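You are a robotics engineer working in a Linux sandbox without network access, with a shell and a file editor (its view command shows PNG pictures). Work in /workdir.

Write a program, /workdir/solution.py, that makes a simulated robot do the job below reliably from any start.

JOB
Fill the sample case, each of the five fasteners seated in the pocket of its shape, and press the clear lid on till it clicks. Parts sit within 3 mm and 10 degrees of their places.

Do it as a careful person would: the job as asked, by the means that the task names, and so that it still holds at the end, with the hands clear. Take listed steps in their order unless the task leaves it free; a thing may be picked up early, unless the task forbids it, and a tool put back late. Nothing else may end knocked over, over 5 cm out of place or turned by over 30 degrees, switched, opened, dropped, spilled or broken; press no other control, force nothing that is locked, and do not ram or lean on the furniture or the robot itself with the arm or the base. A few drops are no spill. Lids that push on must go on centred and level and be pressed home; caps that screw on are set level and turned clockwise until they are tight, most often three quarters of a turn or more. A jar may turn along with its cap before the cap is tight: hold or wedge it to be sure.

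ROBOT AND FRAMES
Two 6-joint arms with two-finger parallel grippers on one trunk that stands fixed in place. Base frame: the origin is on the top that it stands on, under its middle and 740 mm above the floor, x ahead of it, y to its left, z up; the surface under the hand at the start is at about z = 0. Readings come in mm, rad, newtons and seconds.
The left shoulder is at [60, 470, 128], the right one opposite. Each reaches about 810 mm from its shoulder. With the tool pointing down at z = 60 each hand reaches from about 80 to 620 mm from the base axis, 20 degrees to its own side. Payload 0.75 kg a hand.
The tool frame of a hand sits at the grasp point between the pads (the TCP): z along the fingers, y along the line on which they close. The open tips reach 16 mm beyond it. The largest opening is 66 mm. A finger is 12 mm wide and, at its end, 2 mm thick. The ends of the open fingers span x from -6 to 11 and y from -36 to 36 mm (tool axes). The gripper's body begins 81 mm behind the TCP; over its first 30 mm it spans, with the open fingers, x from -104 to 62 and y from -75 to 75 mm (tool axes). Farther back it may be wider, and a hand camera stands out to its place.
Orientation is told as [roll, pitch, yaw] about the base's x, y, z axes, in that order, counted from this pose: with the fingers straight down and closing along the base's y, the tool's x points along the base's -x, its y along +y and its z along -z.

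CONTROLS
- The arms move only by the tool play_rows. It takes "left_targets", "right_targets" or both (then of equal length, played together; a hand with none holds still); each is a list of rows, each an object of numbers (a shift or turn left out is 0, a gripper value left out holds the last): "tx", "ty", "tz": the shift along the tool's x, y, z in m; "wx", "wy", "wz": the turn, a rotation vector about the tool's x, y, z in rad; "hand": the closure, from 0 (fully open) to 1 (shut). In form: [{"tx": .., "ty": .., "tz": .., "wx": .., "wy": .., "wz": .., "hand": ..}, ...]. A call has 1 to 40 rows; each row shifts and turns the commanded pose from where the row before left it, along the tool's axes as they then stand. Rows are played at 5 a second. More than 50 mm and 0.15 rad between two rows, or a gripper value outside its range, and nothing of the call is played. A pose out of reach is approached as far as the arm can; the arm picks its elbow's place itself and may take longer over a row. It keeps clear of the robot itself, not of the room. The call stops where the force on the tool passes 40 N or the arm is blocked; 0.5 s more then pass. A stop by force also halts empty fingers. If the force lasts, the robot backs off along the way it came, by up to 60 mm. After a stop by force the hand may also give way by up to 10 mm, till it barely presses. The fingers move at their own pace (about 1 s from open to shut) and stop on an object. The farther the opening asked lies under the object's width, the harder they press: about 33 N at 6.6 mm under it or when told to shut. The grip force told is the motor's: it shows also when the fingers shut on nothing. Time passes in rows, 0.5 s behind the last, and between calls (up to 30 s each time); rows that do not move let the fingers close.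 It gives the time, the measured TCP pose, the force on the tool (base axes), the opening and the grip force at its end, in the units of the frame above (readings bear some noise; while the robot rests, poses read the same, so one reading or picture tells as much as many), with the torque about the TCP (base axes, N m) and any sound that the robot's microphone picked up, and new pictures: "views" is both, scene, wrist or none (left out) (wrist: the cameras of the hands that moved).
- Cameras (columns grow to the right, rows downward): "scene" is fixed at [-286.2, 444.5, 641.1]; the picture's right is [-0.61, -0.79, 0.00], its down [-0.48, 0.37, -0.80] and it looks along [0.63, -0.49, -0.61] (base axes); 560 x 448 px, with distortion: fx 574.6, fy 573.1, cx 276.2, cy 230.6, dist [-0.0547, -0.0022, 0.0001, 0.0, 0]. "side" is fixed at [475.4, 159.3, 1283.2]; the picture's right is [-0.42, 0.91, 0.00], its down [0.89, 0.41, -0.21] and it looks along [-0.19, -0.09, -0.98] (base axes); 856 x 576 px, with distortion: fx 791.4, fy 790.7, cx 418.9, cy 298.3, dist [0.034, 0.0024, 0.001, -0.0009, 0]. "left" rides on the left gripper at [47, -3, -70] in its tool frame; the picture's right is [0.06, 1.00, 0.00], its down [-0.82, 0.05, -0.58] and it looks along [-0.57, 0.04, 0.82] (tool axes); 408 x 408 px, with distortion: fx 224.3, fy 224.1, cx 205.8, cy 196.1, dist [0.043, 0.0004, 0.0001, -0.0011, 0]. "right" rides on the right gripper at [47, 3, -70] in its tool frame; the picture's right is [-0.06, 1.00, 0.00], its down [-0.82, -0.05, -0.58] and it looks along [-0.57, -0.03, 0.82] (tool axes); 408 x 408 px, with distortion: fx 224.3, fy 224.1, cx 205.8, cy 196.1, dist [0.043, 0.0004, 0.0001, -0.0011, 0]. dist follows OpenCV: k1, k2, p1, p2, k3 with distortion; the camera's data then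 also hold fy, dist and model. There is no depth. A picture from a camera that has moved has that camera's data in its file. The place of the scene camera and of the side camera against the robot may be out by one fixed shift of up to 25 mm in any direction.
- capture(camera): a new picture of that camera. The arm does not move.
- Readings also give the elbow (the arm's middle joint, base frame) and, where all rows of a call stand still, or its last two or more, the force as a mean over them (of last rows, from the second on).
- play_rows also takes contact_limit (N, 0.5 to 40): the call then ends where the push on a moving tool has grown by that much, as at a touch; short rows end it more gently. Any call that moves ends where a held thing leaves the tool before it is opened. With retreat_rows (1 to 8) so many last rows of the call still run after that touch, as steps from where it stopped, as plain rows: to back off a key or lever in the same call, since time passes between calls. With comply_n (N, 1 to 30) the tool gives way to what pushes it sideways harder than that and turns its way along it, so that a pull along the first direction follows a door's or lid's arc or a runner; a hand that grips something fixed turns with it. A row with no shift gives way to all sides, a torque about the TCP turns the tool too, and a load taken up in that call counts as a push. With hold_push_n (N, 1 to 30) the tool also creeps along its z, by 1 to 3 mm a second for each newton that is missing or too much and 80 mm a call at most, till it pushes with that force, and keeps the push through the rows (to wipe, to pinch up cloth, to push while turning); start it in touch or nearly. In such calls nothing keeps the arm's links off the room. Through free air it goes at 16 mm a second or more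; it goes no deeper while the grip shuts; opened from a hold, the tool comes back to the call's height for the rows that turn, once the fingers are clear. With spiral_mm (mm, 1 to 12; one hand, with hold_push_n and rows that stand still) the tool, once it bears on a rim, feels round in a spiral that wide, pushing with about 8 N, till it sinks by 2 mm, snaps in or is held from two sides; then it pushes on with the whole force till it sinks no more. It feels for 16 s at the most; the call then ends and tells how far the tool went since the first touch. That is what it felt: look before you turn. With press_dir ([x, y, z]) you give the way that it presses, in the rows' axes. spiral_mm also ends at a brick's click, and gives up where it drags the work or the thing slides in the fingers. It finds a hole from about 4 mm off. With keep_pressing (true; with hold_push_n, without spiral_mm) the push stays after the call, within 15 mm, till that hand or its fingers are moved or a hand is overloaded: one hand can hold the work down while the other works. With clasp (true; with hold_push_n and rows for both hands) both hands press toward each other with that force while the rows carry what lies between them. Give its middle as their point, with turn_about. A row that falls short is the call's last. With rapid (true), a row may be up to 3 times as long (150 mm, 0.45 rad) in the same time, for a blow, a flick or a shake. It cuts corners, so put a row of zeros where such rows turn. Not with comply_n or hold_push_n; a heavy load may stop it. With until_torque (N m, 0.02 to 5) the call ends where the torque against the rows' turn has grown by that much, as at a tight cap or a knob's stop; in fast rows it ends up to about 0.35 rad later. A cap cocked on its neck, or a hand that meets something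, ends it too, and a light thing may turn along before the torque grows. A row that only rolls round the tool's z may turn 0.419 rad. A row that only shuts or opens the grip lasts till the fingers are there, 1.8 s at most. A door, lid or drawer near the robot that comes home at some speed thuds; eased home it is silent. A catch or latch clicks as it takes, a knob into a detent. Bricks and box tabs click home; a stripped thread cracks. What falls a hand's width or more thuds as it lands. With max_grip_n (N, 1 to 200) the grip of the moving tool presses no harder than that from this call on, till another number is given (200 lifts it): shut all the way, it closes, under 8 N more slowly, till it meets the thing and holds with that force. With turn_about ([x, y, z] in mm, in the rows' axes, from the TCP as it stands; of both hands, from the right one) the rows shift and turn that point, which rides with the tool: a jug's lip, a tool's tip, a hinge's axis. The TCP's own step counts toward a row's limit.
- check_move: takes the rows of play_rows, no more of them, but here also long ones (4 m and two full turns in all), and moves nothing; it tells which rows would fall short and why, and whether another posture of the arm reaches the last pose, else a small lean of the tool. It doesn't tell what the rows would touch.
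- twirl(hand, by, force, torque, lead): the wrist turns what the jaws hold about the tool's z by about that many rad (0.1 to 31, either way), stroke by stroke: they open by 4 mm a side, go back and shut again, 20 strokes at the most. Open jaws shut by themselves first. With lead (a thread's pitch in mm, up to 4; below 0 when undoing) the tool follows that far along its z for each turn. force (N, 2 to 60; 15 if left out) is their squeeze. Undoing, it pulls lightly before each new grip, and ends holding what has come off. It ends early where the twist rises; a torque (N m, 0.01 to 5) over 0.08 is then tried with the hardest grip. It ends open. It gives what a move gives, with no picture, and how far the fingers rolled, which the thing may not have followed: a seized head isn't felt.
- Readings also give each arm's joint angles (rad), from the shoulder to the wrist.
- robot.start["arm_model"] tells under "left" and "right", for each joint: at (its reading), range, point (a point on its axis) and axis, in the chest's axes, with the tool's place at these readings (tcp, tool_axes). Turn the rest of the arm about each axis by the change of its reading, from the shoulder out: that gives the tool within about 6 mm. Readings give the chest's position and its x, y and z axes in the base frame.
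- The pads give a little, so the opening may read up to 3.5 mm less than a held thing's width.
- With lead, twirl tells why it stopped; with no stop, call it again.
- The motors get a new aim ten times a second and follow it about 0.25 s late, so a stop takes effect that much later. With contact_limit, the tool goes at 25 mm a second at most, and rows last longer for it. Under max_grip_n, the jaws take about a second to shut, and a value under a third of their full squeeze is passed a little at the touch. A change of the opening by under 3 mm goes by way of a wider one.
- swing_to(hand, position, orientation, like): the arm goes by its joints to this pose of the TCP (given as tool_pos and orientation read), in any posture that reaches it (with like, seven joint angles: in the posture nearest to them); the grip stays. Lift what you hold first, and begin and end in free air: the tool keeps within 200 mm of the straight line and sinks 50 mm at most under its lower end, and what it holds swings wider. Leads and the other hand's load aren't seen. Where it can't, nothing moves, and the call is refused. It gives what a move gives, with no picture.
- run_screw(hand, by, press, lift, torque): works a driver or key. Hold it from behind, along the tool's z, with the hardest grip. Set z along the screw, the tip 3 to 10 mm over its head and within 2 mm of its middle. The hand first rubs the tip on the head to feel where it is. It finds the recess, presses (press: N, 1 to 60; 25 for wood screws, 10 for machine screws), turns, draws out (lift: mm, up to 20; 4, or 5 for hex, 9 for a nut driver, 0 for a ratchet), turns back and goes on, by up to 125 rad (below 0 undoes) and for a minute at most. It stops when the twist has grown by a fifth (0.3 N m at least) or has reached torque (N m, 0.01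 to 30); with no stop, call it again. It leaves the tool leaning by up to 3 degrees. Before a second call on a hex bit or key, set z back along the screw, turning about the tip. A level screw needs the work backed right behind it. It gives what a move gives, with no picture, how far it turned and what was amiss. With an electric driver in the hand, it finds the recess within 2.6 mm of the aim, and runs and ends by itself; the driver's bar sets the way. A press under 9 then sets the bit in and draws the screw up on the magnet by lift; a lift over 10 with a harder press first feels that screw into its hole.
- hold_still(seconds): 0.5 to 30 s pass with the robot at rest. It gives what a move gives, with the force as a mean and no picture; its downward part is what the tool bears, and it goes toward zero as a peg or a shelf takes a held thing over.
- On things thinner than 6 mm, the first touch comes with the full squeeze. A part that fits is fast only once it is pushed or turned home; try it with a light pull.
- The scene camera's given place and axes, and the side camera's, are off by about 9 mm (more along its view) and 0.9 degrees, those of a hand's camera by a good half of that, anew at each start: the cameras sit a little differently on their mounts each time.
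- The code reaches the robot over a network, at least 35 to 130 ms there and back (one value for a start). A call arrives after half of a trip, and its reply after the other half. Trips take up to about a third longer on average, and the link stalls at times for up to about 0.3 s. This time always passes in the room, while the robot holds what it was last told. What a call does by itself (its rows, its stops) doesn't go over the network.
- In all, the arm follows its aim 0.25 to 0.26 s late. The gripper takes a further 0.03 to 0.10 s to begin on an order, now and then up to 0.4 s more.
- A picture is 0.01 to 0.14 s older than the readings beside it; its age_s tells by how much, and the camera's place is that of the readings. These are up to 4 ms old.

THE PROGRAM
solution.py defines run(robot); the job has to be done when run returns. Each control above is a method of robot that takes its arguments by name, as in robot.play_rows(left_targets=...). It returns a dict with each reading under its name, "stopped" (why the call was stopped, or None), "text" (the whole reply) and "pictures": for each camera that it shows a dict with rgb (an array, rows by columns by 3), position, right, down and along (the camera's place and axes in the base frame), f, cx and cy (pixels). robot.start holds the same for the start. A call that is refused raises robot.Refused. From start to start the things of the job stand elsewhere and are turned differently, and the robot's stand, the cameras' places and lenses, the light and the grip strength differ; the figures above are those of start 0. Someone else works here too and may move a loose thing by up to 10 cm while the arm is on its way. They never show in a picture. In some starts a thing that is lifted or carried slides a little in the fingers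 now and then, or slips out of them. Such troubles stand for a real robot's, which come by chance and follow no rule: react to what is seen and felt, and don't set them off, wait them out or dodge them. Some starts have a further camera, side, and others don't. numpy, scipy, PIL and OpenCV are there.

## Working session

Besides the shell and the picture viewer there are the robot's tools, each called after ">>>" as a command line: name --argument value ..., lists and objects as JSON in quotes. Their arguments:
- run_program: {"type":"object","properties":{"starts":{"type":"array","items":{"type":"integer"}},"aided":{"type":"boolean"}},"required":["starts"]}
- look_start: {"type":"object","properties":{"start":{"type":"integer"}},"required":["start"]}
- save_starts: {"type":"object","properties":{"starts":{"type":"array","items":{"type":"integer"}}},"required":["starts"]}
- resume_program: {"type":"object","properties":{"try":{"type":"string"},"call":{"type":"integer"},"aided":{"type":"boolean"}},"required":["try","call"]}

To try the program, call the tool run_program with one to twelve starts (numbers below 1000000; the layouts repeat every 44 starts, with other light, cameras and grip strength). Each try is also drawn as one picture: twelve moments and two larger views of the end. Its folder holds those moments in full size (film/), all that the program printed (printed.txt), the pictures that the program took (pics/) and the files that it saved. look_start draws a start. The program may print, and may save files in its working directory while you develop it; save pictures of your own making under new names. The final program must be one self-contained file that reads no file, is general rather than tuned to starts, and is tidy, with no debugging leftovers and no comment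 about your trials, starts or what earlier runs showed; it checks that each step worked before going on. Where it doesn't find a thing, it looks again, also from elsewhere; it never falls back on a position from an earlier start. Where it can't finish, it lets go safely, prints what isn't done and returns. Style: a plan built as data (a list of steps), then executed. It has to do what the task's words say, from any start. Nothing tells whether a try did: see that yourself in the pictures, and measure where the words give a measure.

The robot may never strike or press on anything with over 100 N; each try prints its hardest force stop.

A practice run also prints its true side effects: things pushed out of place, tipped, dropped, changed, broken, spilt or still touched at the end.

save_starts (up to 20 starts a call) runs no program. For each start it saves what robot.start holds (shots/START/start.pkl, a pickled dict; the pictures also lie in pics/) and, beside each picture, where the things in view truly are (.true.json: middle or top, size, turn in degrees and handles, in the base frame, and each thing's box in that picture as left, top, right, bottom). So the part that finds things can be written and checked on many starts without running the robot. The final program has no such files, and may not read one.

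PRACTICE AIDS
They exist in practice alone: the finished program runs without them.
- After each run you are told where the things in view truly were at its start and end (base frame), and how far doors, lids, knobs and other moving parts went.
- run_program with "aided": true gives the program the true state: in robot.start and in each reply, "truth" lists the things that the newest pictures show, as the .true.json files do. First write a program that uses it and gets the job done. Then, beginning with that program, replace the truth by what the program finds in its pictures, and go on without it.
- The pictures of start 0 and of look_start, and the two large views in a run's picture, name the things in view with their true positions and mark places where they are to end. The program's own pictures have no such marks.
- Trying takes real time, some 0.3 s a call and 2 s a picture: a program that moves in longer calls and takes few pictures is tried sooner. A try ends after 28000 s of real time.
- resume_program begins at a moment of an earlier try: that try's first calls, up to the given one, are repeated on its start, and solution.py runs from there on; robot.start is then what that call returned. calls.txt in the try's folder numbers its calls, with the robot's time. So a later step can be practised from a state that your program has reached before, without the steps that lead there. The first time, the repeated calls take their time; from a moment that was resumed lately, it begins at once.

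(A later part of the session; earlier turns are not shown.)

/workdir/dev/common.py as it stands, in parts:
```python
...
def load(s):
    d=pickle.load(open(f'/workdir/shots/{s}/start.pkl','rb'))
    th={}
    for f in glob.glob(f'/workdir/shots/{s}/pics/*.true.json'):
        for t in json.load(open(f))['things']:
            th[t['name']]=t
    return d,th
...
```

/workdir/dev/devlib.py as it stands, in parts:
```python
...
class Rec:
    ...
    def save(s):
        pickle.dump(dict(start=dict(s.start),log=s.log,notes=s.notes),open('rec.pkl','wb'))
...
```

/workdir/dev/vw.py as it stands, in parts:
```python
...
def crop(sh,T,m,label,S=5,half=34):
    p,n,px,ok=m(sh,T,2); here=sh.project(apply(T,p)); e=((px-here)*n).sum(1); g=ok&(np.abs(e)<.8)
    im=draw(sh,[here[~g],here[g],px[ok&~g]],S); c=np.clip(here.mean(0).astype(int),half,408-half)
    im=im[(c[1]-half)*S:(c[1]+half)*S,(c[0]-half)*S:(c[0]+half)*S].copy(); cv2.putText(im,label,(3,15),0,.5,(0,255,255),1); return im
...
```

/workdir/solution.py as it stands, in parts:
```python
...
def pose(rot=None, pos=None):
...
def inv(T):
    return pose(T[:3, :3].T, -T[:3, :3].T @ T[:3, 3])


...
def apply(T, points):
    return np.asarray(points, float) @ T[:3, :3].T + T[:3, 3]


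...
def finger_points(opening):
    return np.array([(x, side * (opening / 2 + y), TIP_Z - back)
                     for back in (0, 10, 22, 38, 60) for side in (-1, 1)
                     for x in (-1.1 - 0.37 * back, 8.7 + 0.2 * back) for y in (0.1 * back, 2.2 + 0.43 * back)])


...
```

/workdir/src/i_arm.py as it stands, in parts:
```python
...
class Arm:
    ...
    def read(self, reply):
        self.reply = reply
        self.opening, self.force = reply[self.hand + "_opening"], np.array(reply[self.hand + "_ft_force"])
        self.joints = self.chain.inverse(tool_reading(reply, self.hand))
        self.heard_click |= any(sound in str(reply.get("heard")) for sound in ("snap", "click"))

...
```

```bash
cd /workdir && sed -n 1192,1530p solution.py
```

```text
# The scrap tray, and from its middle the dispenser beside it, the foot and ridge of the leaflet, and the wall behind.
TRAY_GROUP = [(oblong(70, 70, 8), 25.0), (disc(65, 12) + (-10, -200), 100.0),
              (oblong(97, 210, 1) + (270, -200), 130.0), (oblong(50, 210, 1) + (270, -200), 265.0),
              (oblong(200, 1500, 1) + (600, 0), 2000.0)]


def coverage(shots, colour, size, level):
    """The cells at a level that some picture shows behind a patch of a colour and size, and those that show bare."""
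    covered, bare = np.zeros((2,) + CELLS.shape[:2], bool)
    for shot in shots:
        mask = hue_mask(balanced(shot, flat(*shot.pose[:2, 3])), colour) & ~shot.hidden
        filled, least = np.zeros(mask.shape, np.uint8), (size * shot.focal[0] / shot.pose[2, 3]) ** 2
        for hull in blobs(cv2.morphologyEx(mask.astype(np.uint8), cv2.MORPH_OPEN, np.ones((3, 3))), least):
            cv2.fillConvexPoly(filled, hull.astype(np.int32), 1)
        pixels = shot.project(apply(inv(shot.pose), at_height(CELLS, level)))
        seen, behind = shot.shows(pixels, 3), sample(cv2.dilate(filled, np.ones((5, 5))), pixels) > 0
        covered |= seen & behind
        bare |= seen & ~behind & (sample(shot.grey, pixels) > 0.45 * np.median(shot.grey[~shot.hidden]))
    return covered, bare


def cartons(shots):
    """Prisms that hold the cartons: they stand on the cells that no picture shows bare."""
    covered, bare = coverage(shots, CARDBOARD, 48.0, 0.0)
    return [(CELLS[0, 0] + CELL * hull, CARTON_TOP) for hull in blobs(ndimage.binary_dilation(covered & ~bare), 35)]


def tray_group(shots):
    """Prisms that hold the scrap tray and what stands by it, if the tray shows."""
    covered, bare = coverage(shots, TRAY_GREEN, 16.0, 22.0)
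    likeness = ndimage.uniform_filter(covered.astype(float) - bare, 15, mode="constant")
    middle = CELLS[np.unravel_index(likeness.argmax(), likeness.shape)]
    return [(outline + middle, top) for outline, top in TRAY_GROUP] if likeness.max() > 0.05 else []


# ---------------------------------------------------------------- keeping track of the things

THINGS = ("case", "lid", *PARTS)
PERIODS = {"case": 2 * np.pi, "lid": np.pi, **{name: part.period for name, part in PARTS.items()}}
LEAST_SHARE = {"case": 0.5, "lid": 0.5, **dict.fromkeys(PARTS, 0.65)}
LOOK_FROM = {"case": 270.0, "lid": 260.0, **dict.fromkeys(PARTS, 190.0)}
# What each thing may come to lie on, within which outline, and how high.
SHELVES = {"lid": [("case", PLATE, CASE_TOP - 3), ("case", PLATE * (2.0, 2.6), CASE_TOP / 2)],
           **dict.fromkeys(PARTS, [("lid", LID, LID_TOP), ("case", BLOCK, CASE_TOP - 3)])}
# The angles from the fingers' direction at which a hand's camera looks down on a thing, or aslant at it.
STEEP, ASLANT = 14 * DEG, 48 * DEG
BALL_MIDDLE = shift(z=9.0)
ROLLS = [BALL_MIDDLE @ turn(*way) @ inv(BALL_MIDDLE)
         for angle, count in ((0, 1), (20, 6), (42, 10), (66, 12), (90, 12), (114, 12))
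         for way in disc(angle * DEG, count)]
SURVEY = [(260, 330), (490, 330), (510, 70), (240, 50), (340, -120), (130, 230), (140, -120), (180, 460), (300, -330)]


def levelled(T, z):
    return flat(T[0, 3], T[1, 3], yaw_of(T), z)


def apart(A, B):
    return np.linalg.norm(A[:2, 3] - B[:2, 3])


def moved(A, B):
    return apart(A, B) > 25 or twist_between(A, B) > 15 * DEG


def ranked(costed):
    """The (cost, choice) pairs that can be done at all, cheapest first."""
    return sorted((pair for pair in costed if pair[0] < np.inf), key=lambda pair: pair[0])


class Bench:
    """The arms and the things on the table, as the hands' cameras tell of them."""

    def __init__(self, robot):
        self.world = World({hand: Chain(robot.start, hand) for hand in HANDS}, (*THINGS, "guess"))
        self.poses = self.world.poses
        self.room = Room(self.world)
        self.arms = [Arm(robot, hand, self.world) for hand in HANDS]
        self.seated = {}
        self.wide_shots, self.last_shots = [], deque(maxlen=5)
        self.tuned, self.area = set(), None

    # ------------------------------------------------------------ getting about

    def make_way(self, arm):
        """Parks the other arm on its own side."""
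        for other in self.arms:
            if other is not arm:
                self.park(other)

    def park(self, arm):
        side = np.sign(arm.chain.shoulder[1])
        if arm.tool[1, 3] * side < 340 or arm.tool[2, 3] < 170:
            self.travel(arm, pose(DOWN, arm.chain.shoulder + (310, -50 * side, 110)))

    def travel(self, arm, goal, pace=42.0):
        path = self.room.route(arm, goal)
        if path is None:
            raise Trouble("no free way for the arm")
        arm.follow(path, pace, None if arm.load else FULL_OPENING)

    def viewpoints(self, arm, target, distance, slant, prisms):
        """Tool poses whose camera looks at a point, with their costs; none near one that the arm was kept from."""
        heading, sight = np.arctan2(*(target - arm.chain.shoulder)[1::-1]), turn(y=-slant)[:3, 2]
        for yaw in np.arange(-150, 181, 30) * DEG:
            for lean in np.array([-15, 0, 15, 30, 45]) * DEG:
                rot = (turn(z=heading + yaw) @ pose(DOWN) @ turn(y=-lean))[:3, :3]
                tool = pose(rot, target - rot @ (inv(arm.mount)[:3, 3] + distance * sight))
                cost = self.room.cost(arm, tool, FULL_OPENING, prisms, 35.0)
                if cost < np.inf and all(apart(tool, other) > 80 for other in arm.unreached):
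                    line = target - np.linspace(60, distance, 8)[:, None] * (rot @ sight)
                    cost += 5 * (self.room.gap(line, prisms) < 12) + ((STEEP + lean) / (32 * DEG)) ** 2
                    yield cost + 0.3 * np.abs(arm.solve(tool) - arm.joints).max(), tool

    def look_at(self, xy, distance, arms=None, unlike=(), slant=STEEP):
        """Takes a picture of a place, with the hand turned unlike some poses."""
        target, prisms = np.r_[xy, 10.0], self.room.prisms()
        for away in (distance, distance + 90):
            options = [(cost + (arm is not self.arms[0]), (arm, tool)) for arm in arms or self.arms
                       for cost, tool in self.viewpoints(arm, target, away, slant, prisms)
                       if all(twist_between(other, tool) > 75 * DEG for other in unlike)]
            for _, (arm, tool) in ranked(options)[:12]:
                path = self.room.route(arm, tool)
                if path is not None:
                    self.make_way(arm)
                    if arm.allows(path, FULL_OPENING):
                        arm.unreached.append(tool)
                        arm.follow(path, 42.0, None if arm.load else FULL_OPENING)
                        arm.unreached.pop()
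                        shot = arm.look()
                        if arm.load is None:
                            self.last_shots.append((arm, shot))
                        return arm, shot
        return None, None

    # ------------------------------------------------------------ reading pictures

    def spot(self, name, shot, around, toppled):
        shelves = [(footprint(apply(self.poses[under], at_height(outline, 0.0))), height)
                   for under, outline, height in SHELVES.get(name, ()) if under in self.poses]
        return spot(name, shot, around, shelves, toppled)

    def sunk(self, T):
        """How much of an upright fastener at this pose the case hides."""
        on_case = tilt_of(T) < 45 * DEG and outside(BLOCK, (inv(self.poses["case"]) @ T)[:3, 3]) < 0
        return SUNK + POCKET_FLOOR - T[2, 3] if on_case else -1.0

    def fit(self, name, shot, guess, cov, start=None):
        """Fits a thing's pose in the camera's frame."""
        start = guess if start is None else start
        image = balanced(shot, flat(*(shot.pose @ start)[:2, 3]))
        if name == "case":
            chroma = np.ptp(cv2.GaussianBlur(image, (0, 0), 1.0), axis=2)
            covered = cv2.dilate((chroma > 0.16).astype(np.uint8), np.ones((7, 7)))
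            filling = [filling_matcher(part, place, image) for part, place in self.seated.items() if part in PARTS]
            empty = [part for part in POCKETS if part not in self.seated]
            return fit_case(shot, guess, cov, start, empty, covered, filling)
        match = lid_matcher(shot) if name == "lid" else part_matcher(PARTS[name], image, self.sunk(shot.pose @ start))
        return fit_pose([(shot, match)], guess, cov, (8, 5, 3, 2), start)

    def fit_rolled(self, shots, near, rolls, bias=0.0):
        """Fits the ball, which may have rolled from a pose, to pictures in turn; gives the fit to the last."""
        best = []
        for roll in rolls:
            T, cov, fits = near @ roll, spread(1.5, (12.0, 12.0, 1.0), BALL_MIDDLE), []
            for shot in shots[1:] + shots:
                fits.append(self.fit("ball", shot, inv(shot.pose) @ T, cov))
                T, cov = shot.pose @ fits[-1].T, fits[-1].cov + spread(1.0, 0.3)
            closeness = np.mean([fit.closeness for fit in fits[-len(shots):]])
            best.append((closeness - bias * tilt_of(inv(near) @ T), fits[-1]))
        return max(best, key=lambda item: item[0])[1]

    def expect(self, name, arm, shot):
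        return self.world.expect(name, arm.hand, shot.joints, arm.mount)

    def learn(self, expected, fit):
        self.world.learn(expected, fit)
        for name, place in self.seated.items():
            self.poses[name] = self.poses["case"] @ place

    def track(self, name, arm, shot, start=None):
        """Refines the pose of a thing that shows where it is expected."""
        expected = self.expect(name, arm, shot)
        fit = self.fit(name, shot, *expected[:2], start)
        if fit.share >= LEAST_SHARE[name] and fit.good >= 15:
            self.learn(expected, fit)
            return True
        return False

    def observe(self, name, arm, shot, within=np.inf):
        """Finds a thing in a picture, within some way of its last place, and takes in its pose."""
        fits, last = [], self.poses[name]
        for _, T in self.spot(name, shot, last, True):
            if apart(T, last) < within:
                self.world.put("guess", aligned(T, last, PERIODS[name]), 6.0, 8.0)
                fit = self.fit(name, shot, *self.expect("guess", arm, shot)[:2])
                standing = stands(self.poses.pop("guess"))
                fits.append((fit.share * min(fit.good, 30) * (1.0 if standing else 0.9), fit, standing))
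        _, fit, standing = max(fits, key=lambda item: item[0], default=(0, None, False))
        if fit is None or fit.share < LEAST_SHARE[name]:
            return False
        guess, cov, _ = self.expect(name, arm, shot)
        off = to_vector(inv(guess) @ fit.T)
        surprise = off @ np.linalg.solve(cov + fit.cov, off)
        if standing != stands(last) or twist_between(guess, fit.T) > 12 * DEG or surprise > 30:
            self.world.put(name, levelled(shot.pose @ fit.T, 0.0) if standing else shot.pose @ fit.T)
        return self.track(name, arm, shot, fit.T)

    def follow_up(self, name, arm, shot):
        """Sees a thing in a picture, where it is expected or elsewhere."""
        return self.track(name, arm, shot) or self.observe(name, arm, shot)

    def see_neighbours(self, name, arm, shot):
        """Takes note of moved things near this one; the large ones get a look of their own if need be."""
        for other in [other for other in self.poses if other != name and other not in self.seated]:
            if apart(self.poses[other], self.poses[name]) < (160 if other in PARTS and name in PARTS else 280):
                if not self.observe(other, arm, shot, 130.0) and other not in PARTS:
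                    with suppress(Trouble):
                        self.find(other)

    # ------------------------------------------------------------ searching

    def sweep(self, names, places):
        """Takes wide pictures of one stretch of the table after another; gives what each shows of these things."""
        for xy in places:
            arm, shot = self.look_at(xy, 380.0)
            if shot is not None:
                if self.area is None:
                    self.wide_shots.append((arm, shot))
                yield {name: distinct(self.spot(name, shot, flat(*xy), False), 0.0, 60.0, np.inf)[:2] for name in names}

    def survey(self):
        best = {}
        for count, sightings in enumerate(self.sweep(THINGS, SURVEY), 1):
            for name, found in sightings.items():
                if found and found[0][0] < best.get(name, np.inf):
                    best[name] = found[0][0]
                    self.world.put(name, found[0][1], 30.0, 40.0)
            if count >= 5:
                self.map_furniture()
                if all(best.get(name, np.inf) < CONVINCING_MISFIT for name in THINGS):
                    break
        if "case" not in best:
            raise Trouble("the case is nowhere to be seen")
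        self.tune(self.arms[0])
        for name in THINGS[1:]:
            with suppress(Trouble):
                self.find(name)
        corners = np.concatenate([apply(T, HULLS[name]) for name, T in self.poses.items()])
        self.area = footprint(corners)

    def map_furniture(self):
        views = [*self.wide_shots, *self.last_shots]
        for arm, shot in views:
            shot.pose = self.world.true_tool(arm.hand, shot.joints) @ inv(arm.mount)
        self.room.furniture = (cartons([shot for arm, shot in views if arm in self.tuned])
                               + tray_group([shot for _, shot in views] + [arm.first_shot for arm in self.arms]))

    def look_for(self, name, arms=None, unlike=()):
        """Looks at a thing's last place, from two sides if need be; gives the arm that saw it and its picture."""
        for _ in range(2):
            arm, shot = self.look_at(self.poses[name][:2, 3], LOOK_FROM[name], arms, unlike)
            if shot is None:
                break
            if self.observe(name, arm, shot):
                return arm, shot
            unlike = [arm.tool]
        return None

    def leads(self, name, last):
        """Where a thing may be: what convinces or lies near its last pose at once, doubtful sightings in the end."""
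        doubtful = []
        for sightings in self.sweep([name], SURVEY if last is None else [last[:2, 3], *SURVEY]):
            for misfit, T in sightings[name]:
                if misfit < CONVINCING_MISFIT or last is not None and apart(T, last) < 150:
                    yield T
                else:
                    doubtful.append((misfit, T))
        yield from (T for _, T in distinct(doubtful, 0.0, 60.0, np.inf))

    def find(self, name, arms=None):
        """Sees a thing from near by, where it was last or anywhere else; gives the arm that saw it and its picture."""
        seen = name in self.poses and self.look_for(name, arms)
        if seen:
            return seen
        last = self.poses.get(name)
        for T in self.leads(name, last):
            self.world.put(name, T, 30.0, 40.0)
            seen = self.look_for(name)
            if seen:
                return seen
            if last is not None:
                self.world.put(name, last, 30.0, 40.0)
        raise Trouble(f"the {name} is nowhere to be seen")

    def see_lean(self):
        """The ball's pose, from three looks aslant, in which its knob stands out and shows how it leans."""
        middle, shots, unlike = (self.poses["ball"] @ BALL_MIDDLE)[:3, 3], [], []
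        for _ in range(3):
            arm, shot = self.look_at(middle[:2], 190.0, self.tuned, unlike, ASLANT)
            if shot is not None:
                shots.append(shot)
                unlike.append(arm.tool)
        fit = self.fit_rolled(shots, shift(*middle) @ inv(BALL_MIDDLE), ROLLS) if shots else None
        if fit is None or fit.share < LEAST_SHARE["ball"]:
            raise Trouble("it doesn't show how the ball leans")
        return shots[-1].pose @ fit.T

    def tune(self, arm):
        """Learns what an arm's readings are out by from the case, seen from different sides."""
        for again in (False, True):
            if not self.look_for("case", [arm], [arm.tool] if again else []):
                self.find("case")
        self.tuned.add(arm)
        self.map_furniture()


# ---------------------------------------------------------------- choosing how to take hold

# The hand's turn against a thing in degrees, the width between the pads, how much worse that grip is, and its middle.
Grip = namedtuple("Grip", "angle width worse middle", defaults=(0.0, (0.0, 0.0)))
GRIPS = {
    "buckle": [Grip(0, 31.8), Grip(90, 49.8, 0.5)],
    "cube": [Grip(0, 19.0), Grip(90, 19.0)],
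    "two-hole": [Grip(0, 19.9), Grip(90, 35.8, 3.0)],
    "ball": [Grip(angle, 19.0) for angle in range(0, 180, 30)],
    "wheel": [Grip(90, 33.4), Grip(0, 27.2, 6.0, (-12.5, 0.0))],
    "lid": [Grip(0, 13.7)],
    "case": [Grip(0, 25.1, 0.0, (-62.0, -3.0)), Grip(0, 31.0, 0.0, (62.0, 0.5))],
}
TIP_LEVELS = {"case": POCKET_FLOOR + 2.0, "lid": LID_TOP + 3.0,
              "buckle": 6.2, "wheel": 6.7, "two-hole": 6.7, "cube": 7.5, "ball": 6.1}
LEANS = np.array([0, 10, -10, 20, -20, 30, -30, 38, 45]) * DEG
SKEWS = np.array([0, 27, -27]) * DEG
HOVER = 65.0
TOPPLED = 52 * DEG


class Hold:
```

View /workdir/runs/056_start250/film.png

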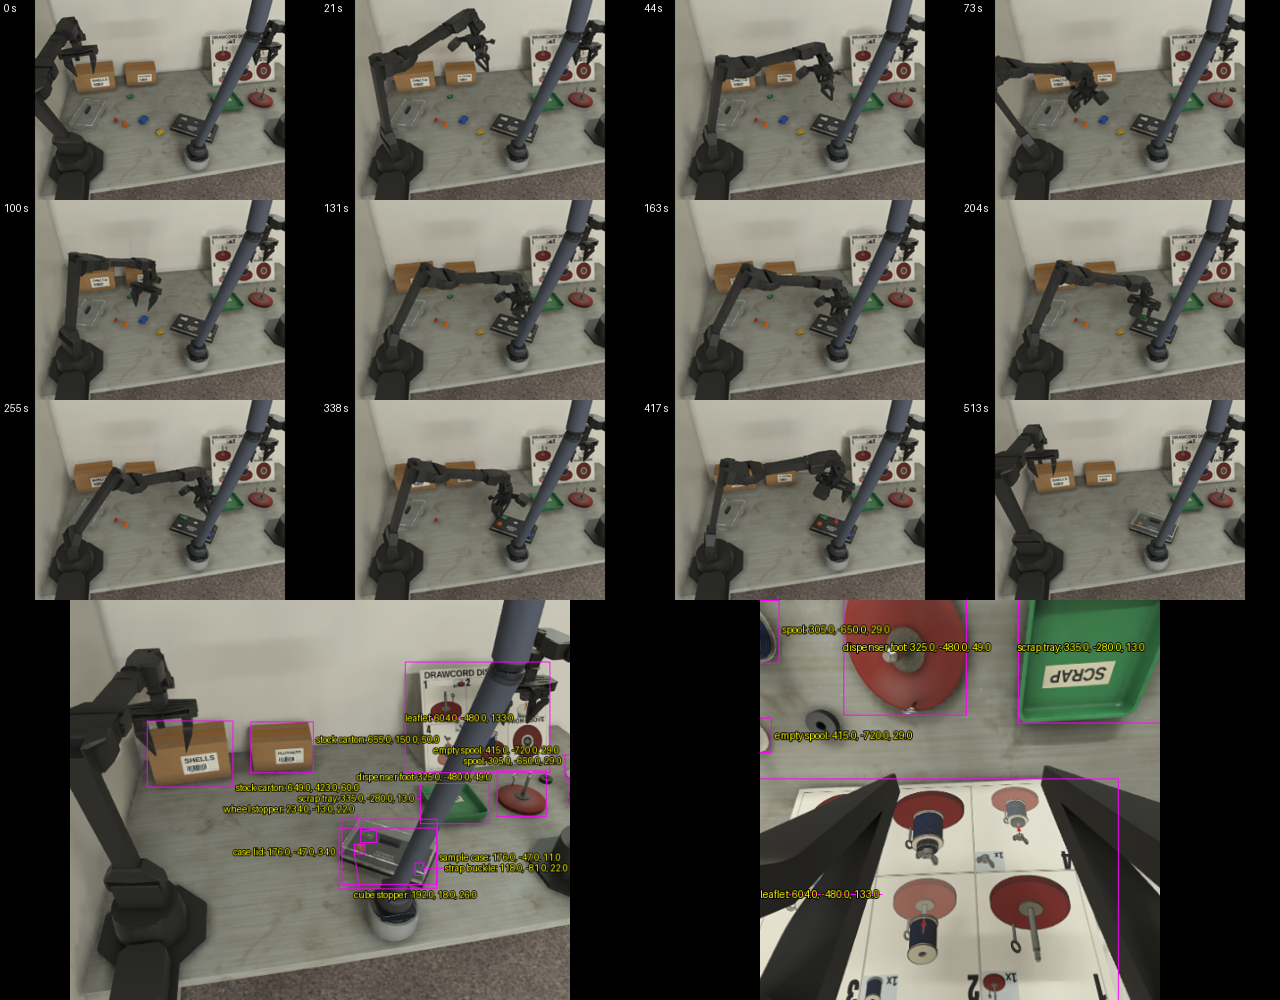

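```bash
cd /workdir && cat runs/056_start250/pics/027_left.json | head -c 900; echo; ls shots | head -50 | tr '\n' ' '; echo; python3 - <<'EOF'
import json,glob
for f in sorted(glob.glob('shots/30/pics/*.true.json'))[:4]:
    d=json.load(open(f))
    L=d if isinstance(d,list) else d.get('things',d)
    for t in L:
        if 'carton' in str(t): print(f,t)
EOF
cat > /tmp/near.py <<'EOF'
import sys,json,glob,numpy as np
sys.path.insert(0,'/workdir')
import solution as S
run=sys.argv[1]
def cam(f):
    d=json.load(open(f)); A=np.array([d['right'],d['down'],d['along']]).T
    return S.pose(A,d['position'])
mount=S.inv(S.pose(np.array([[0.06,1,0],[-0.82,0.05,-0.58],[-0.57,0.04,0.82]]).T,(47,-3,-70)))
calls={int(l.split()[0]):l.split()[1] for l in open(run+'/calls.txt')}
for f in sorted(glob.glob(run+'/pics/*_left.json')):
    T=cam(f)@mount
    P=S.apply(T,np.r_[S.BODY,S.finger_points(66)])
    m=P[:,2]<150
    n=int(f.split('/')[-1][:3])
    if m.any() and P[m,0].max()>480: print(f.split('/')[-1],T[:3,3].round(),'far x low pts',P[m][P[m,0].argmax()].round())
EOF
python3 /tmp/near.py runs/056_start250; echo; python3 /tmp/near.py runs/053_start162
python3 - <<'EOF'
from PIL import Image
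import glob
for run in ('056_start250','053_start162'):
    fs=sorted(glob.glob(f'/workdir/runs/{run}/film/*.png'))
    print(run,Image.open(fs[0]).size,[f.split('/')[-1] for f in fs])
EOF
```

```text
{"position": [180.9, -43.7, 280.5], "right": [-0.9713, 0.2377, 0.0049], "down": [0.2238, 0.9074, 0.3558], "along": [0.0801, 0.3467, -0.9346], "f": 224.3, "cx": 205.8, "cy": 196.1, "fy": 224.1, "dist": [0.043, 0.0004, 0.0001, -0.0011, 0], "model": "radial", "age_s": 0.1}
0 1 10 11 12 13 14 15 16 17 18 19 2 20 21 22 23 24 25 26 27 28 29 3 30 31 32 33 34 35 36 37 38 39 4 40 41 42 43 5 6 7 8 9 
043_left.json [499. 222. 127.] far x low pts [532. 189. 136.]
142_left.json [466. 251. 114.] far x low pts [516. 265. 141.]
146_left.json [486. 234.  86.] far x low pts [546. 200. 126.]
148_left.json [483. 228.  34.] far x low pts [595. 272. 133.]
156_left.json [483. 226.  18.] far x low pts [598. 267. 147.]
410_left.json [361. 446.  52.] far x low pts [484. 422. 144.]

044_left.json [500. 219. 115.] far x low pts [535. 180. 139.]
131_left.json [462. 243. 105.] far x low pts [511. 257. 132.]
135_left.json [485. 231.  86.] far x low pts [545. 197. 126.]
137_left.json [483. 228.  35.] far x low pts [594. 272. 133.]
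145_left.json [482. 226.  18.] far x low pts [597. 267. 146.]
428_left.json [360. 445.  53.] far x low pts [482. 421. 146.]
056_start250 (640, 400) ['00_0s.png', '01_21s.png', '02_44s.png', '03_73s.png', '04_100s.png', '05_131s.png', '06_163s.png', '07_204s.png', '08_255s.png', '09_338s.png', '10_417s.png', '11_513s.png']
053_start162 (640, 400) ['00_0s.png', '01_23s.png', '02_46s.png', '03_82s.png', '04_107s.png', '05_136s.png', '06_168s.png', '07_208s.png', '08_258s.png', '09_353s.png', '10_436s.png', '11_534s.png']
```

```bash
cd /workdir && sed -n 1183,1193p solution.py; sed -n 1530,1700p solution.py; cat dev/log.py; cat dev/ed1.py; ls src
```

```text
    rests = part.rests if toppled else part.rests[:1]
    return [item for rest in rests for item in distinct(spot_part(part, shot, masks, shelves, rest), part.period)]


# ---------------------------------------------------------------- what else stands on the table

CARDBOARD, TRAY_GREEN = np.array([165.0, 128.0, 91.0]), np.array([68.0, 128.0, 88.0])
CARTON_TOP, CELL = 125.0, 10.0
CELLS = np.stack(np.meshgrid(np.arange(0, 900, CELL), np.arange(-700, 700, CELL)), -1)
# The scrap tray, and from its middle the dispenser beside it, the foot and ridge of the leaflet, and the wall behind.
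TRAY_GROUP = [(oblong(70, 70, 8), 25.0), (disc(65, 12) + (-10, -200), 100.0),
class Hold:
    """A way for an arm to hold a thing: the tool's pose in the thing's frame.

    A skew hold only serves to move the thing to a better place.
    """

    def __init__(self, name, arm, grip, flip, lean, skew):
        self.name, self.arm, self.width, self.skew, self.tips = name, arm, grip.width, skew, TIP_LEVELS[name]
        self.play = (grip.width + 12 * abs(np.sin(skew))) / np.cos(skew) - grip.width
        self.opening = min(grip.width + self.play + 17, FULL_OPENING)
        self.cost = (grip.worse + (lean / (20 * DEG)) ** 2 + (arm.hand == "right") + 30 * abs(skew)
                     + (name == "ball" and lean < 0))
        self.kind = arm, lean, (grip.angle + flip) % (round(PERIODS[name] / DEG) or 1)
        height = self.tips + 4 * np.cos(lean) + 5 * abs(np.sin(lean))
        heading = turn(z=(grip.angle + flip) * DEG + skew)
        self.tool = shift(*grip.middle, height) @ heading @ pose(DOWN) @ turn(y=-lean) @ shift(-PAD_X, 0, 4 - TIP_Z)

    def too_low(self, at):
        """By how much the open fingers have to stay higher to clear what the thing lies on at this pose."""
        return max(CASE_TOP * raised(self.name, at) + 1.0 - lowest(at @ self.tool, finger_points(self.opening)), 0.0)

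    def rest(self):
        """How the hand can leave the thing on the table: upright, or as nearly so as the hand can lean."""
        turns = [pose(DOWN) @ turn(y=-lean) @ pose(self.tool[:3, :3].T) for lean in np.arange(-32, 43, 2) * DEG]
        best = min(turns, key=tilt_of)
        return shift(z=-lowest(best, HULLS[self.name])) @ best if tilt_of(best) > 12 * DEG else np.eye(4)


def all_holds(name, arms):
    skews = [0.0] if name in ("ball", "case") else SKEWS
    holds = [Hold(name, *way) for way in product(arms, GRIPS[name], (0, 180), LEANS, skews)]
    return [hold for hold in holds if hold.width + hold.play < FULL_OPENING - 8]


def toppled_holds(name, arms, at):
    """Holds on a toppled thing as if it stood there, the cheaper the more nearly upright the hand can then leave it."""
    middle = (at @ BALL_MIDDLE)[:3, 3]
    as_if = flat(*middle[:2], np.arctan2(at[1, 2], at[0, 2]), middle[2] - 12.0)
    holds = [Hold(name, *way) for way in product(arms, GRIPS[name][:1], range(0, 360, 10), LEANS, [0.0])]
    for hold in holds:
        hold.tool, hold.play, hold.opening = inv(at) @ as_if @ hold.tool, 8.0, hold.width + 14
        hold.cost = tilt_of(hold.rest()) / (4 * DEG)
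    return holds


def places(name):
    """The poses in the case's frame at which a thing is home."""
    home = shift(z=PLATE_TOP) if name == "lid" else shift(*POCKETS[name][0], POCKET_FLOOR)
    return [home @ turn(z=yaw) for yaw in np.arange(0, 2 * np.pi - 0.01, PERIODS[name] or 30 * DEG)]


class Chooser:
    """Ranks the ways to bring a thing home, or to where it can be taken better."""

    def __init__(self, bench, name):
        self.bench, self.name, self.room = bench, name, bench.room
        self.prisms = self.room.prisms([name])
        self.beside_case = self.room.prisms([name, "case"] + list(bench.seated) * (name == "lid"))
        self.onward, known = {}, {}
        for hold in all_holds(name, bench.arms):
            if hold.kind not in known and not hold.skew:
                known[hold.kind] = min((cost for cost, _ in self.homes(hold)), default=np.inf)
            self.onward[hold] = np.inf if hold.skew else known[hold.kind]
        self.detour = min(hold.cost + cost for hold, cost in self.onward.items()) + 7.0

    def cost(self, hold, at):
        """What it costs to come straight down to a thing at this pose."""
        tool = at @ hold.tool
        cost = self.room.cost(hold.arm, tool, hold.opening, self.beside_case if raised(self.name, at) else self.prisms)
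        if cost == np.inf:
            return cost
        return max(cost, self.room.strain(hold.arm, hold.arm.solve(shift(z=HOVER + 5) @ tool)))

    def homes(self, hold):
        """The thing's places in the case for a hold, each with its cost; better where the camera faces the case."""
        costed = []
        for place in places(self.name):
            ahead = apply(place @ hold.tool, (-45.0, 0.0, 0.0))
            blind = (self.name != "lid") * max(outside(BLOCK, ahead) + 10, 0) / 40
            costed.append((self.cost(hold, self.bench.poses["case"] @ place) + blind, place))
        return ranked(costed)

    def holds(self, at):
        """The holds on the thing where it lies, best first."""
        if tilt_of(at) > TOPPLED:
            holds = toppled_holds(self.name, self.bench.arms, at)
            return ranked([(hold.cost + self.cost(hold, at), hold) for hold in holds])
        return ranked([(hold.cost + self.cost(hold, at) + min(onward, self.detour) + (hold.too_low(at) / 3) ** 2, hold)
                       for hold, onward in self.onward.items()])

    def spots(self, hold):
        """Free poses on the table where a hold can leave the thing, best first for taking it home from there."""
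        finishing = ranked([(other.cost + cost, other) for other, cost in self.onward.items()])[:8]
        area, rest, costed = self.bench.area, hold.rest(), []
        axes = (np.arange(a, b, 40.0) for a, b in zip(area.min(0), area.max(0)))
        grid = np.stack(np.meshgrid(*axes), -1).reshape(-1, 2)
        for xy in grid[outside(area, grid) < 0]:
            for yaw in np.arange(0, 360, 30) * DEG:
                at = flat(*xy, yaw)
                free = self.room.gap(apply(at, HULLS[self.name]), self.prisms) > 15
                cost = self.cost(hold, at @ rest) if free else np.inf
                if cost < 12:
                    finish = min((own + self.cost(other, at) for own, other in finishing), default=0.0)
                    costed.append((cost + finish + apart(at, hold.arm.tool) / 300, at @ rest))
        return ranked(costed)


# ---------------------------------------------------------------- the job

TIPS = np.array([PAD_X, 0.0, TIP_Z])
HARDEST_PRESS = 36.0
FOOT_ROOM = 116.0
MOST_LEAN = 6.5 * DEG


class Job(Bench):
    """The steps of the job; achieved and seated tell what holds so far, upset which things may not stand upright."""

    def __init__(self, robot):
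        super().__init__(robot)
        self.achieved, self.upset = set(), set()

    # ------------------------------------------------------------ taking hold

    def reaches(self, arm, tool, opening):
        """Whether there is a way to above a pose and down to it."""
        above = shift(z=HOVER) @ tool
        path, down = self.room.route(arm, above), arm.line(above, tool)
        if path is None or down is None:
            return False
        self.make_way(arm)
        return arm.allows(np.r_[path, down], opening)

    def fetch(self, name):
        """Finds a thing and takes it, unless a hand has it already; gives that hand's arm."""
        for arm in self.arms:
            if arm.load == name:
                return arm
        self.free_hands()
        self.see_neighbours(name, *self.find(name))
        self.map_furniture()
        if not stands(self.poses[name]):
            self.upset.add(name)
        if name == "ball" and name in self.upset:
            self.world.put(name, self.see_lean())
        for _, hold in Chooser(self, name).holds(self.poses[name])[:40]:
            if hold.arm not in self.tuned:
                self.tune(hold.arm)
            if self.reaches(hold.arm, self.poses[name] @ hold.tool, hold.opening):
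                self.pick(name, hold)
                return hold.arm
        raise Trouble(f"no way to take the {name}")

    def grasp(self, name, hold):
        """Comes down on a thing, looking on the way, and shuts the fingers on it."""
        arm, planned = hold.arm, self.poses[name]

        def goal(height):
            return shift(z=height + hold.too_low(self.poses[name])) @ self.poses[name] @ hold.tool

        self.travel(arm, goal(HOVER))
        if not self.follow_up(name, arm, arm.look()) or moved(planned, self.poses[name]):
            raise Trouble(f"the {name} isn't where it was")
        arm.move(goal(SOLIDS[name][-1][:, 2].max() - hold.tips + 9), 15.0, hold.opening)
        if not self.track(name, arm, arm.look()):
            raise Trouble(f"the {name} isn't where it was")
        arm.move(goal(8.0), 8.0)
        if raised(name, self.poses[name]):
            arm.ease_in(goal(0.0), TIPS, 0.03)
        arm.lower(goal(0.5), TIPS)
        if arm.miss(goal(0.0), TIPS)[2] < -1.2:
_run=run
def run(robot):
    import builtins
    R=Rec(robot); out=open('exp.txt','w'); t0=time.process_time()
    def P(*a): builtins.print(len(R.log),*a,file=out,flush=True)
    np.set_printoptions(precision=2,suppress=True,linewidth=170,formatter={'float':lambda v:'%5.2f'%v})
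    def vec(v): return np.r_[v[:3],v[3:]/DEG]
    def xy(T): return '(%.0f,%.0f,%.0f,%.0f°%s)'%(T[0,3],T[1,3],T[2,3],yaw_of(T)/DEG,'' if stands(T) else ' TILT %.0f'%(tilt_of(T)/DEG))
    fits=[]; cur={}; saved=[]
    def wrap_(cls,name):
        def deco(f):
            o=getattr(cls,name); saved.append((cls,name,o)); setattr(cls,name,lambda *a,**k:f(o,*a,**k))
        return deco
    @wrap_(Bench,'fit')
    def _(o,J,name,*a,**k):
        f=o(J,name,*a,**k)
        if f.share>.4: R.notes.append(dict(i=len(R.log),name=name,T=f.T,share=f.share,guess=a[1],cov=a[2],pose=a[0].pose,hidden=np.packbits(a[0].hidden),seated=dict(J.seated),loads=[(x.load,x.mount@x.load_pose) for x in J.arms if x.load]))
        fits.append('%s %.2f/%d'%(name[:4],f.share,f.good)); return f
    @wrap_(Job,'sight')
    def _(o,J,arm):
        fits.clear(); pl=cur.get('p'); b=vec(J.offset(arm,pl)) if pl is not None else ''; lp=arm.load_pose
        try: o(J,arm)
        finally: P('    sight',b,vec(J.offset(arm,pl)) if pl is not None and arm.load and 'case' in J.poses else 'slid %s'%vec(to_vector(inv(lp)@arm.load_pose)),'F%.0f'%arm.force[2],'tips %.1f'%J.tips_over(arm) if arm.load else '',*fits[:6])
    @wrap_(Job,'enter')
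    def _(o,J,arm,place):
        cur['p']=place
        try: o(J,arm,place)
        finally: cur.clear()
    @wrap_(Job,'pick')
    def _(o,J,name,hold):
        fits.clear(); P('  pick',name,hold.arm.hand,xy(J.poses[name]),'lean %.0f'%(tilt_of(hold.tool@pose(DOWN))/DEG),'r %.0f'%hold.arm.radius(J.poses[name]),'t=%.0f'%R.last['time'])
        try: o(J,name,hold)
        finally: P('    opening %.1f'%hold.arm.opening,'tips %.1f'%J.tips_over(hold.arm) if hold.arm.load else '','skew %.0f'%(hold.skew/DEG),'w %.0f'%hold.width,*fits[-6:])
    @wrap_(Job,'see_seat')
    def _(o,J,name,*a):
        pl=J.seated[name]; r=o(J,name,*a); f=lastfit[0]; P('    seat',name,r,'%.2f/%d'%(f.share,f.good),vec(to_vector(inv(pl)@J.seated[name]))[[0,1,5]] if r else ''); return r
    lastfit=[None]; ofp=fit_pose
    def fp(*a,**k): lastfit[0]=ofp(*a,**k); return lastfit[0]
    globals()['fit_pose']=fp
    @wrap_(Arm,'feel_round')
    def _(o,arm,pt,r):
        z=arm.tool[2,3]; F=arm.force[2]; o(arm,pt,r); P('    feel %.1f F %.0f -> %.0f dz %.1f'%(r,F,arm.force[2],arm.tool[2,3]-z))
    @wrap_(Job,'draw_case')
    def _(o,J,by):
        P('  draw case',xy(J.poses['case']),by[:2,3]); o(J,by)
    @wrap_(Job,'set_down')
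    def _(o,J,arm):
        n=arm.load; o(J,arm); P('  set down',n,xy(J.poses[n]))
    @wrap_(Bench,'find')
    def _(o,J,name,*a):
        fits.clear(); n=len(R.log); b=xy(J.poses[name]) if name in J.poses else None
        try: return o(J,name,*a)
        finally: P('  find',name,b,xy(J.poses[name]) if name in J.poses else None,'calls',len(R.log)-n,*fits[-5:])
    @wrap_(Arm,'read')
    def _(o,arm,reply):
        o(arm,reply); x=[l for l in reply.get('text','').split('\n') if l.startswith(('heard','stopped'))]
        if x and reply is not R.start: P('  !',x,arm.tool[:3,3],arm.force)
    def pr(*a): P('>>',*a); builtins.print(*a)
    globals()['print']=pr
    try: _run(R)
    finally:
        P('cpu %.0f'%(time.process_time()-t0)); R.save()
        for c,n,o in saved: setattr(c,n,o)
        globals()['fit_pose']=ofp
from ed import sub
sub('j_room.py',"for height in (68, 100, 150, 210):","for height in (68, 100, 150, 210, 290):")
a_geom.py
b_shot.py
c_fingers.py
d_case.py
e_parts.py
f_lid.py
f_solids.py
g_kin.py
h_world.py
i_arm.py
j_room.py
k_spot.py
l_bench.py
m_grips.py
n_job.py
o_run.py
```

```bash
cd /workdir && ls shots/30 shots/30/pics; python3 - <<'EOF'
import json,glob
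for f in sorted(glob.glob('/workdir/shots/30/**/*.true.json',recursive=True)):
    s=open(f).read()
    d=json.loads(s)
    print(f,[t for t in (d if isinstance(d,list) else d.get('things',d.get('truth',[]))) if 'carton' in str(t)])
EOF
python3 - <<'EOF'
from PIL import Image
import numpy as np,glob
fs=sorted(glob.glob('/workdir/runs/056_start250/film/*.png'))
W=Image.new('RGB',(4*400,3*300))
for i,f in enumerate(fs):
    W.paste(Image.open(f).crop((80,130,280,280)).resize((400,300),Image.LANCZOS),((i%4)*400,(i//4)*300))
W.save('/workdir/view/carton250.png')
fs=[f'/workdir/runs/056_start250/pics/{n}_left.png' for n in ('011','043','142','146','148','156')]
import os
fs=[f for f in fs if os.path.exists(f)]
W=Image.new('RGB',(3*408,2*408))
for i,f in enumerate(fs): W.paste(Image.open(f),((i%3)*408,(i//3)*408))
W.save('/workdir/view/wrist250.png')
EOF
sed -n 135,175p runs/056_start250/calls.txt | tr '\n' ';'
```

```text
shots/30:
pics
start.pkl

shots/30/pics:
000_left.json
000_left.png
000_left.true.json
000_right.json
000_right.png
000_right.true.json
000_scene.json
000_scene.png
000_scene.true.json
000_side.json
000_side.png
000_side.true.json
/workdir/shots/30/pics/000_left.true.json []
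/workdir/shots/30/pics/000_right.true.json []
/workdir/shots/30/pics/000_scene.true.json []
/workdir/shots/30/pics/000_side.true.json []
135 195.9 s play_rows;136 197.1 s play_rows;137 198.1 s play_rows;138 198.9 s play_rows;139 199.7 s play_rows;140 200.8 s play_rows;141 201.7 s play_rows;142 202.5 s play_rows;143 203.3 s play_rows;144 204.1 s play_rows;145 204.9 s play_rows;146 205.8 s play_rows;147 206.6 s play_rows;148 207.4 s play_rows;149 208.3 s play_rows;150 209.1 s play_rows;151 209.9 s play_rows;152 210.7 s play_rows;153 211.5 s play_rows;154 212.3 s play_rows;155 213.5 s play_rows;156 214.4 s play_rows;157 215.2 s play_rows;158 216.0 s play_rows;159 217.2 s play_rows;160 218.2 s play_rows;161 219.0 s play_rows;162 219.8 s play_rows;163 220.7 s play_rows;164 221.9 s play_rows;165 222.7 s play_rows;166 224.1 s play_rows;167 224.9 s play_rows;168 225.5 s check_move;169 227.3 s play_rows;170 228.1 s play_rows;171 229.1 s check_move;172 231.1 s play_rows;173 231.9 s play_rows;174 233.9 s check_move;175 240.0 s play_rows;
```

View /workdir/view/carton250.png

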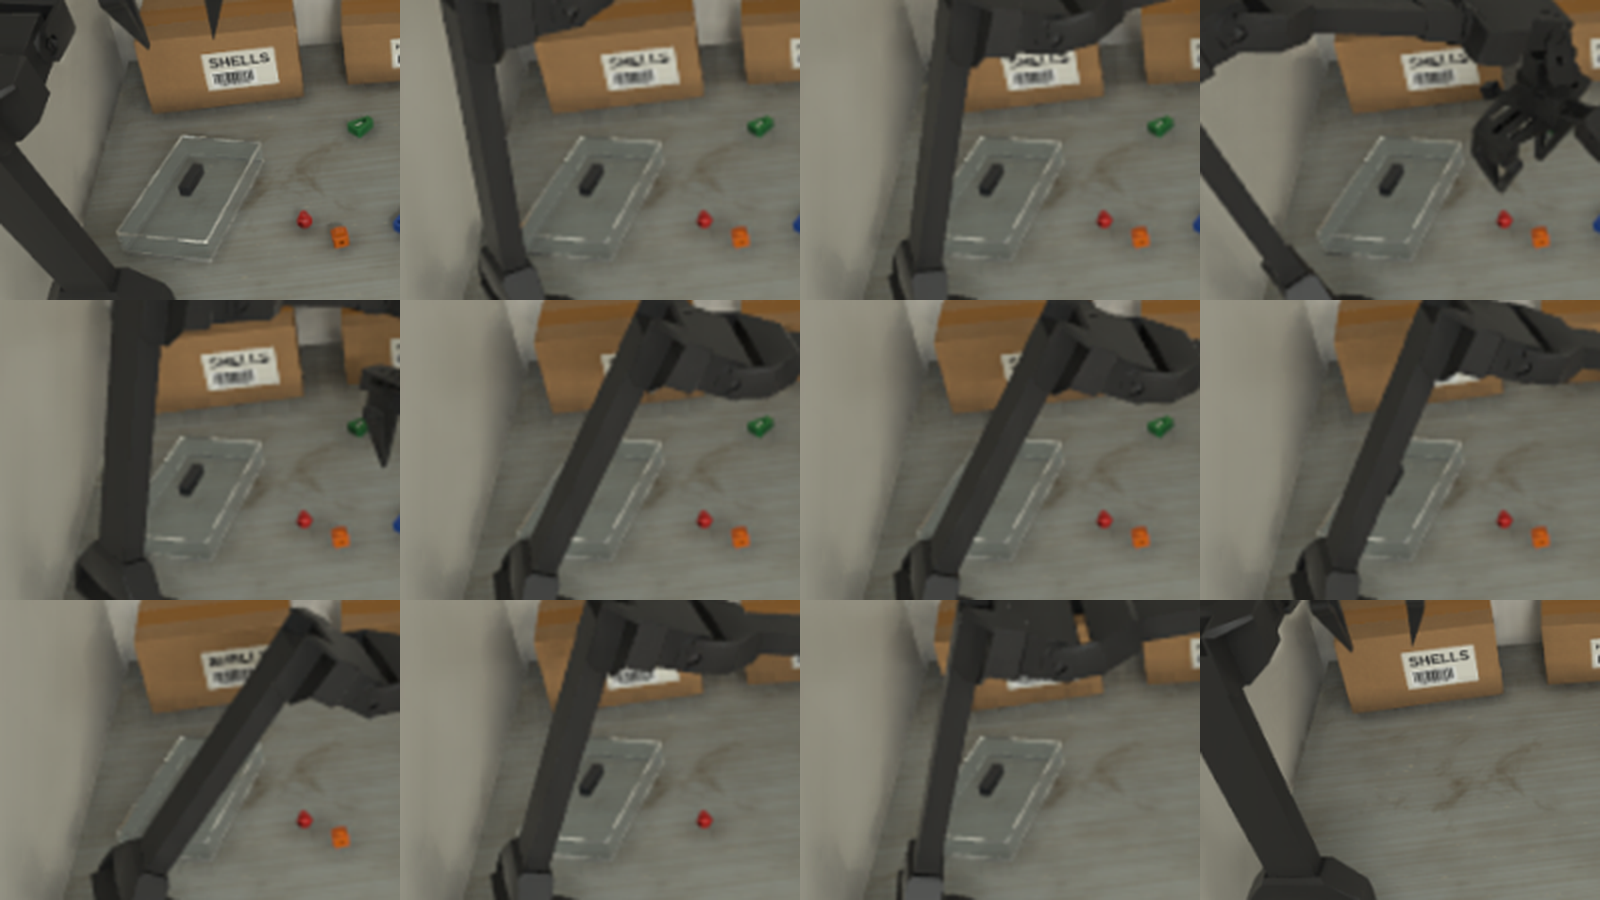

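```bash
cd /workdir && python3 - <<'EOF'
import json,glob
d=json.load(open('/workdir/shots/30/pics/000_scene.true.json'))
print(type(d), list(d)[:5] if isinstance(d,dict) else len(d))
s=json.dumps(d)
import re
for m in re.finditer('carton',s): print(s[max(0,m.start()-30):m.start()+260]); print()
EOF
grep -l carton shots/*/pics/*.true.json | head -3; grep -h -o '"name": "stock carton"[^}]*' shots/*/pics/000_scene.true.json | head -4
```

```text
<class 'dict'> ['time_s', 'things']
shots/0/pics/000_left.true.json
shots/0/pics/000_right.true.json
shots/0/pics/000_scene.true.json
"name": "stock carton", "centre": [655.0, 150.0, 50.0], "size": [180.0, 120.0, 100.0], "yaw": -93.0, "tilt": 0, "foot_top_z": [0.0, 100.0], "box": [71, 147, 172, 243]
"name": "stock carton", "centre": [645.0, 420.0, 60.0], "size": [220.0, 140.0, 120.0], "yaw": -88.0, "tilt": 0, "foot_top_z": [0.0, 120.0], "box": [32, 246, 56, 273]
"name": "stock carton", "centre": [645.0, 420.0, 60.0], "size": [220.0, 140.0, 120.0], "yaw": -88.0, "tilt": 0, "foot_top_z": [0.0, 120.0], "box": [447, 96, 557, 204]
"name": "stock carton", "centre": [655.0, 150.0, 50.0], "size": [180.0, 120.0, 100.0], "yaw": -93.0, "tilt": 0, "foot_top_z": [0.0, 100.0], "box": [479, 176, 569, 302]
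```

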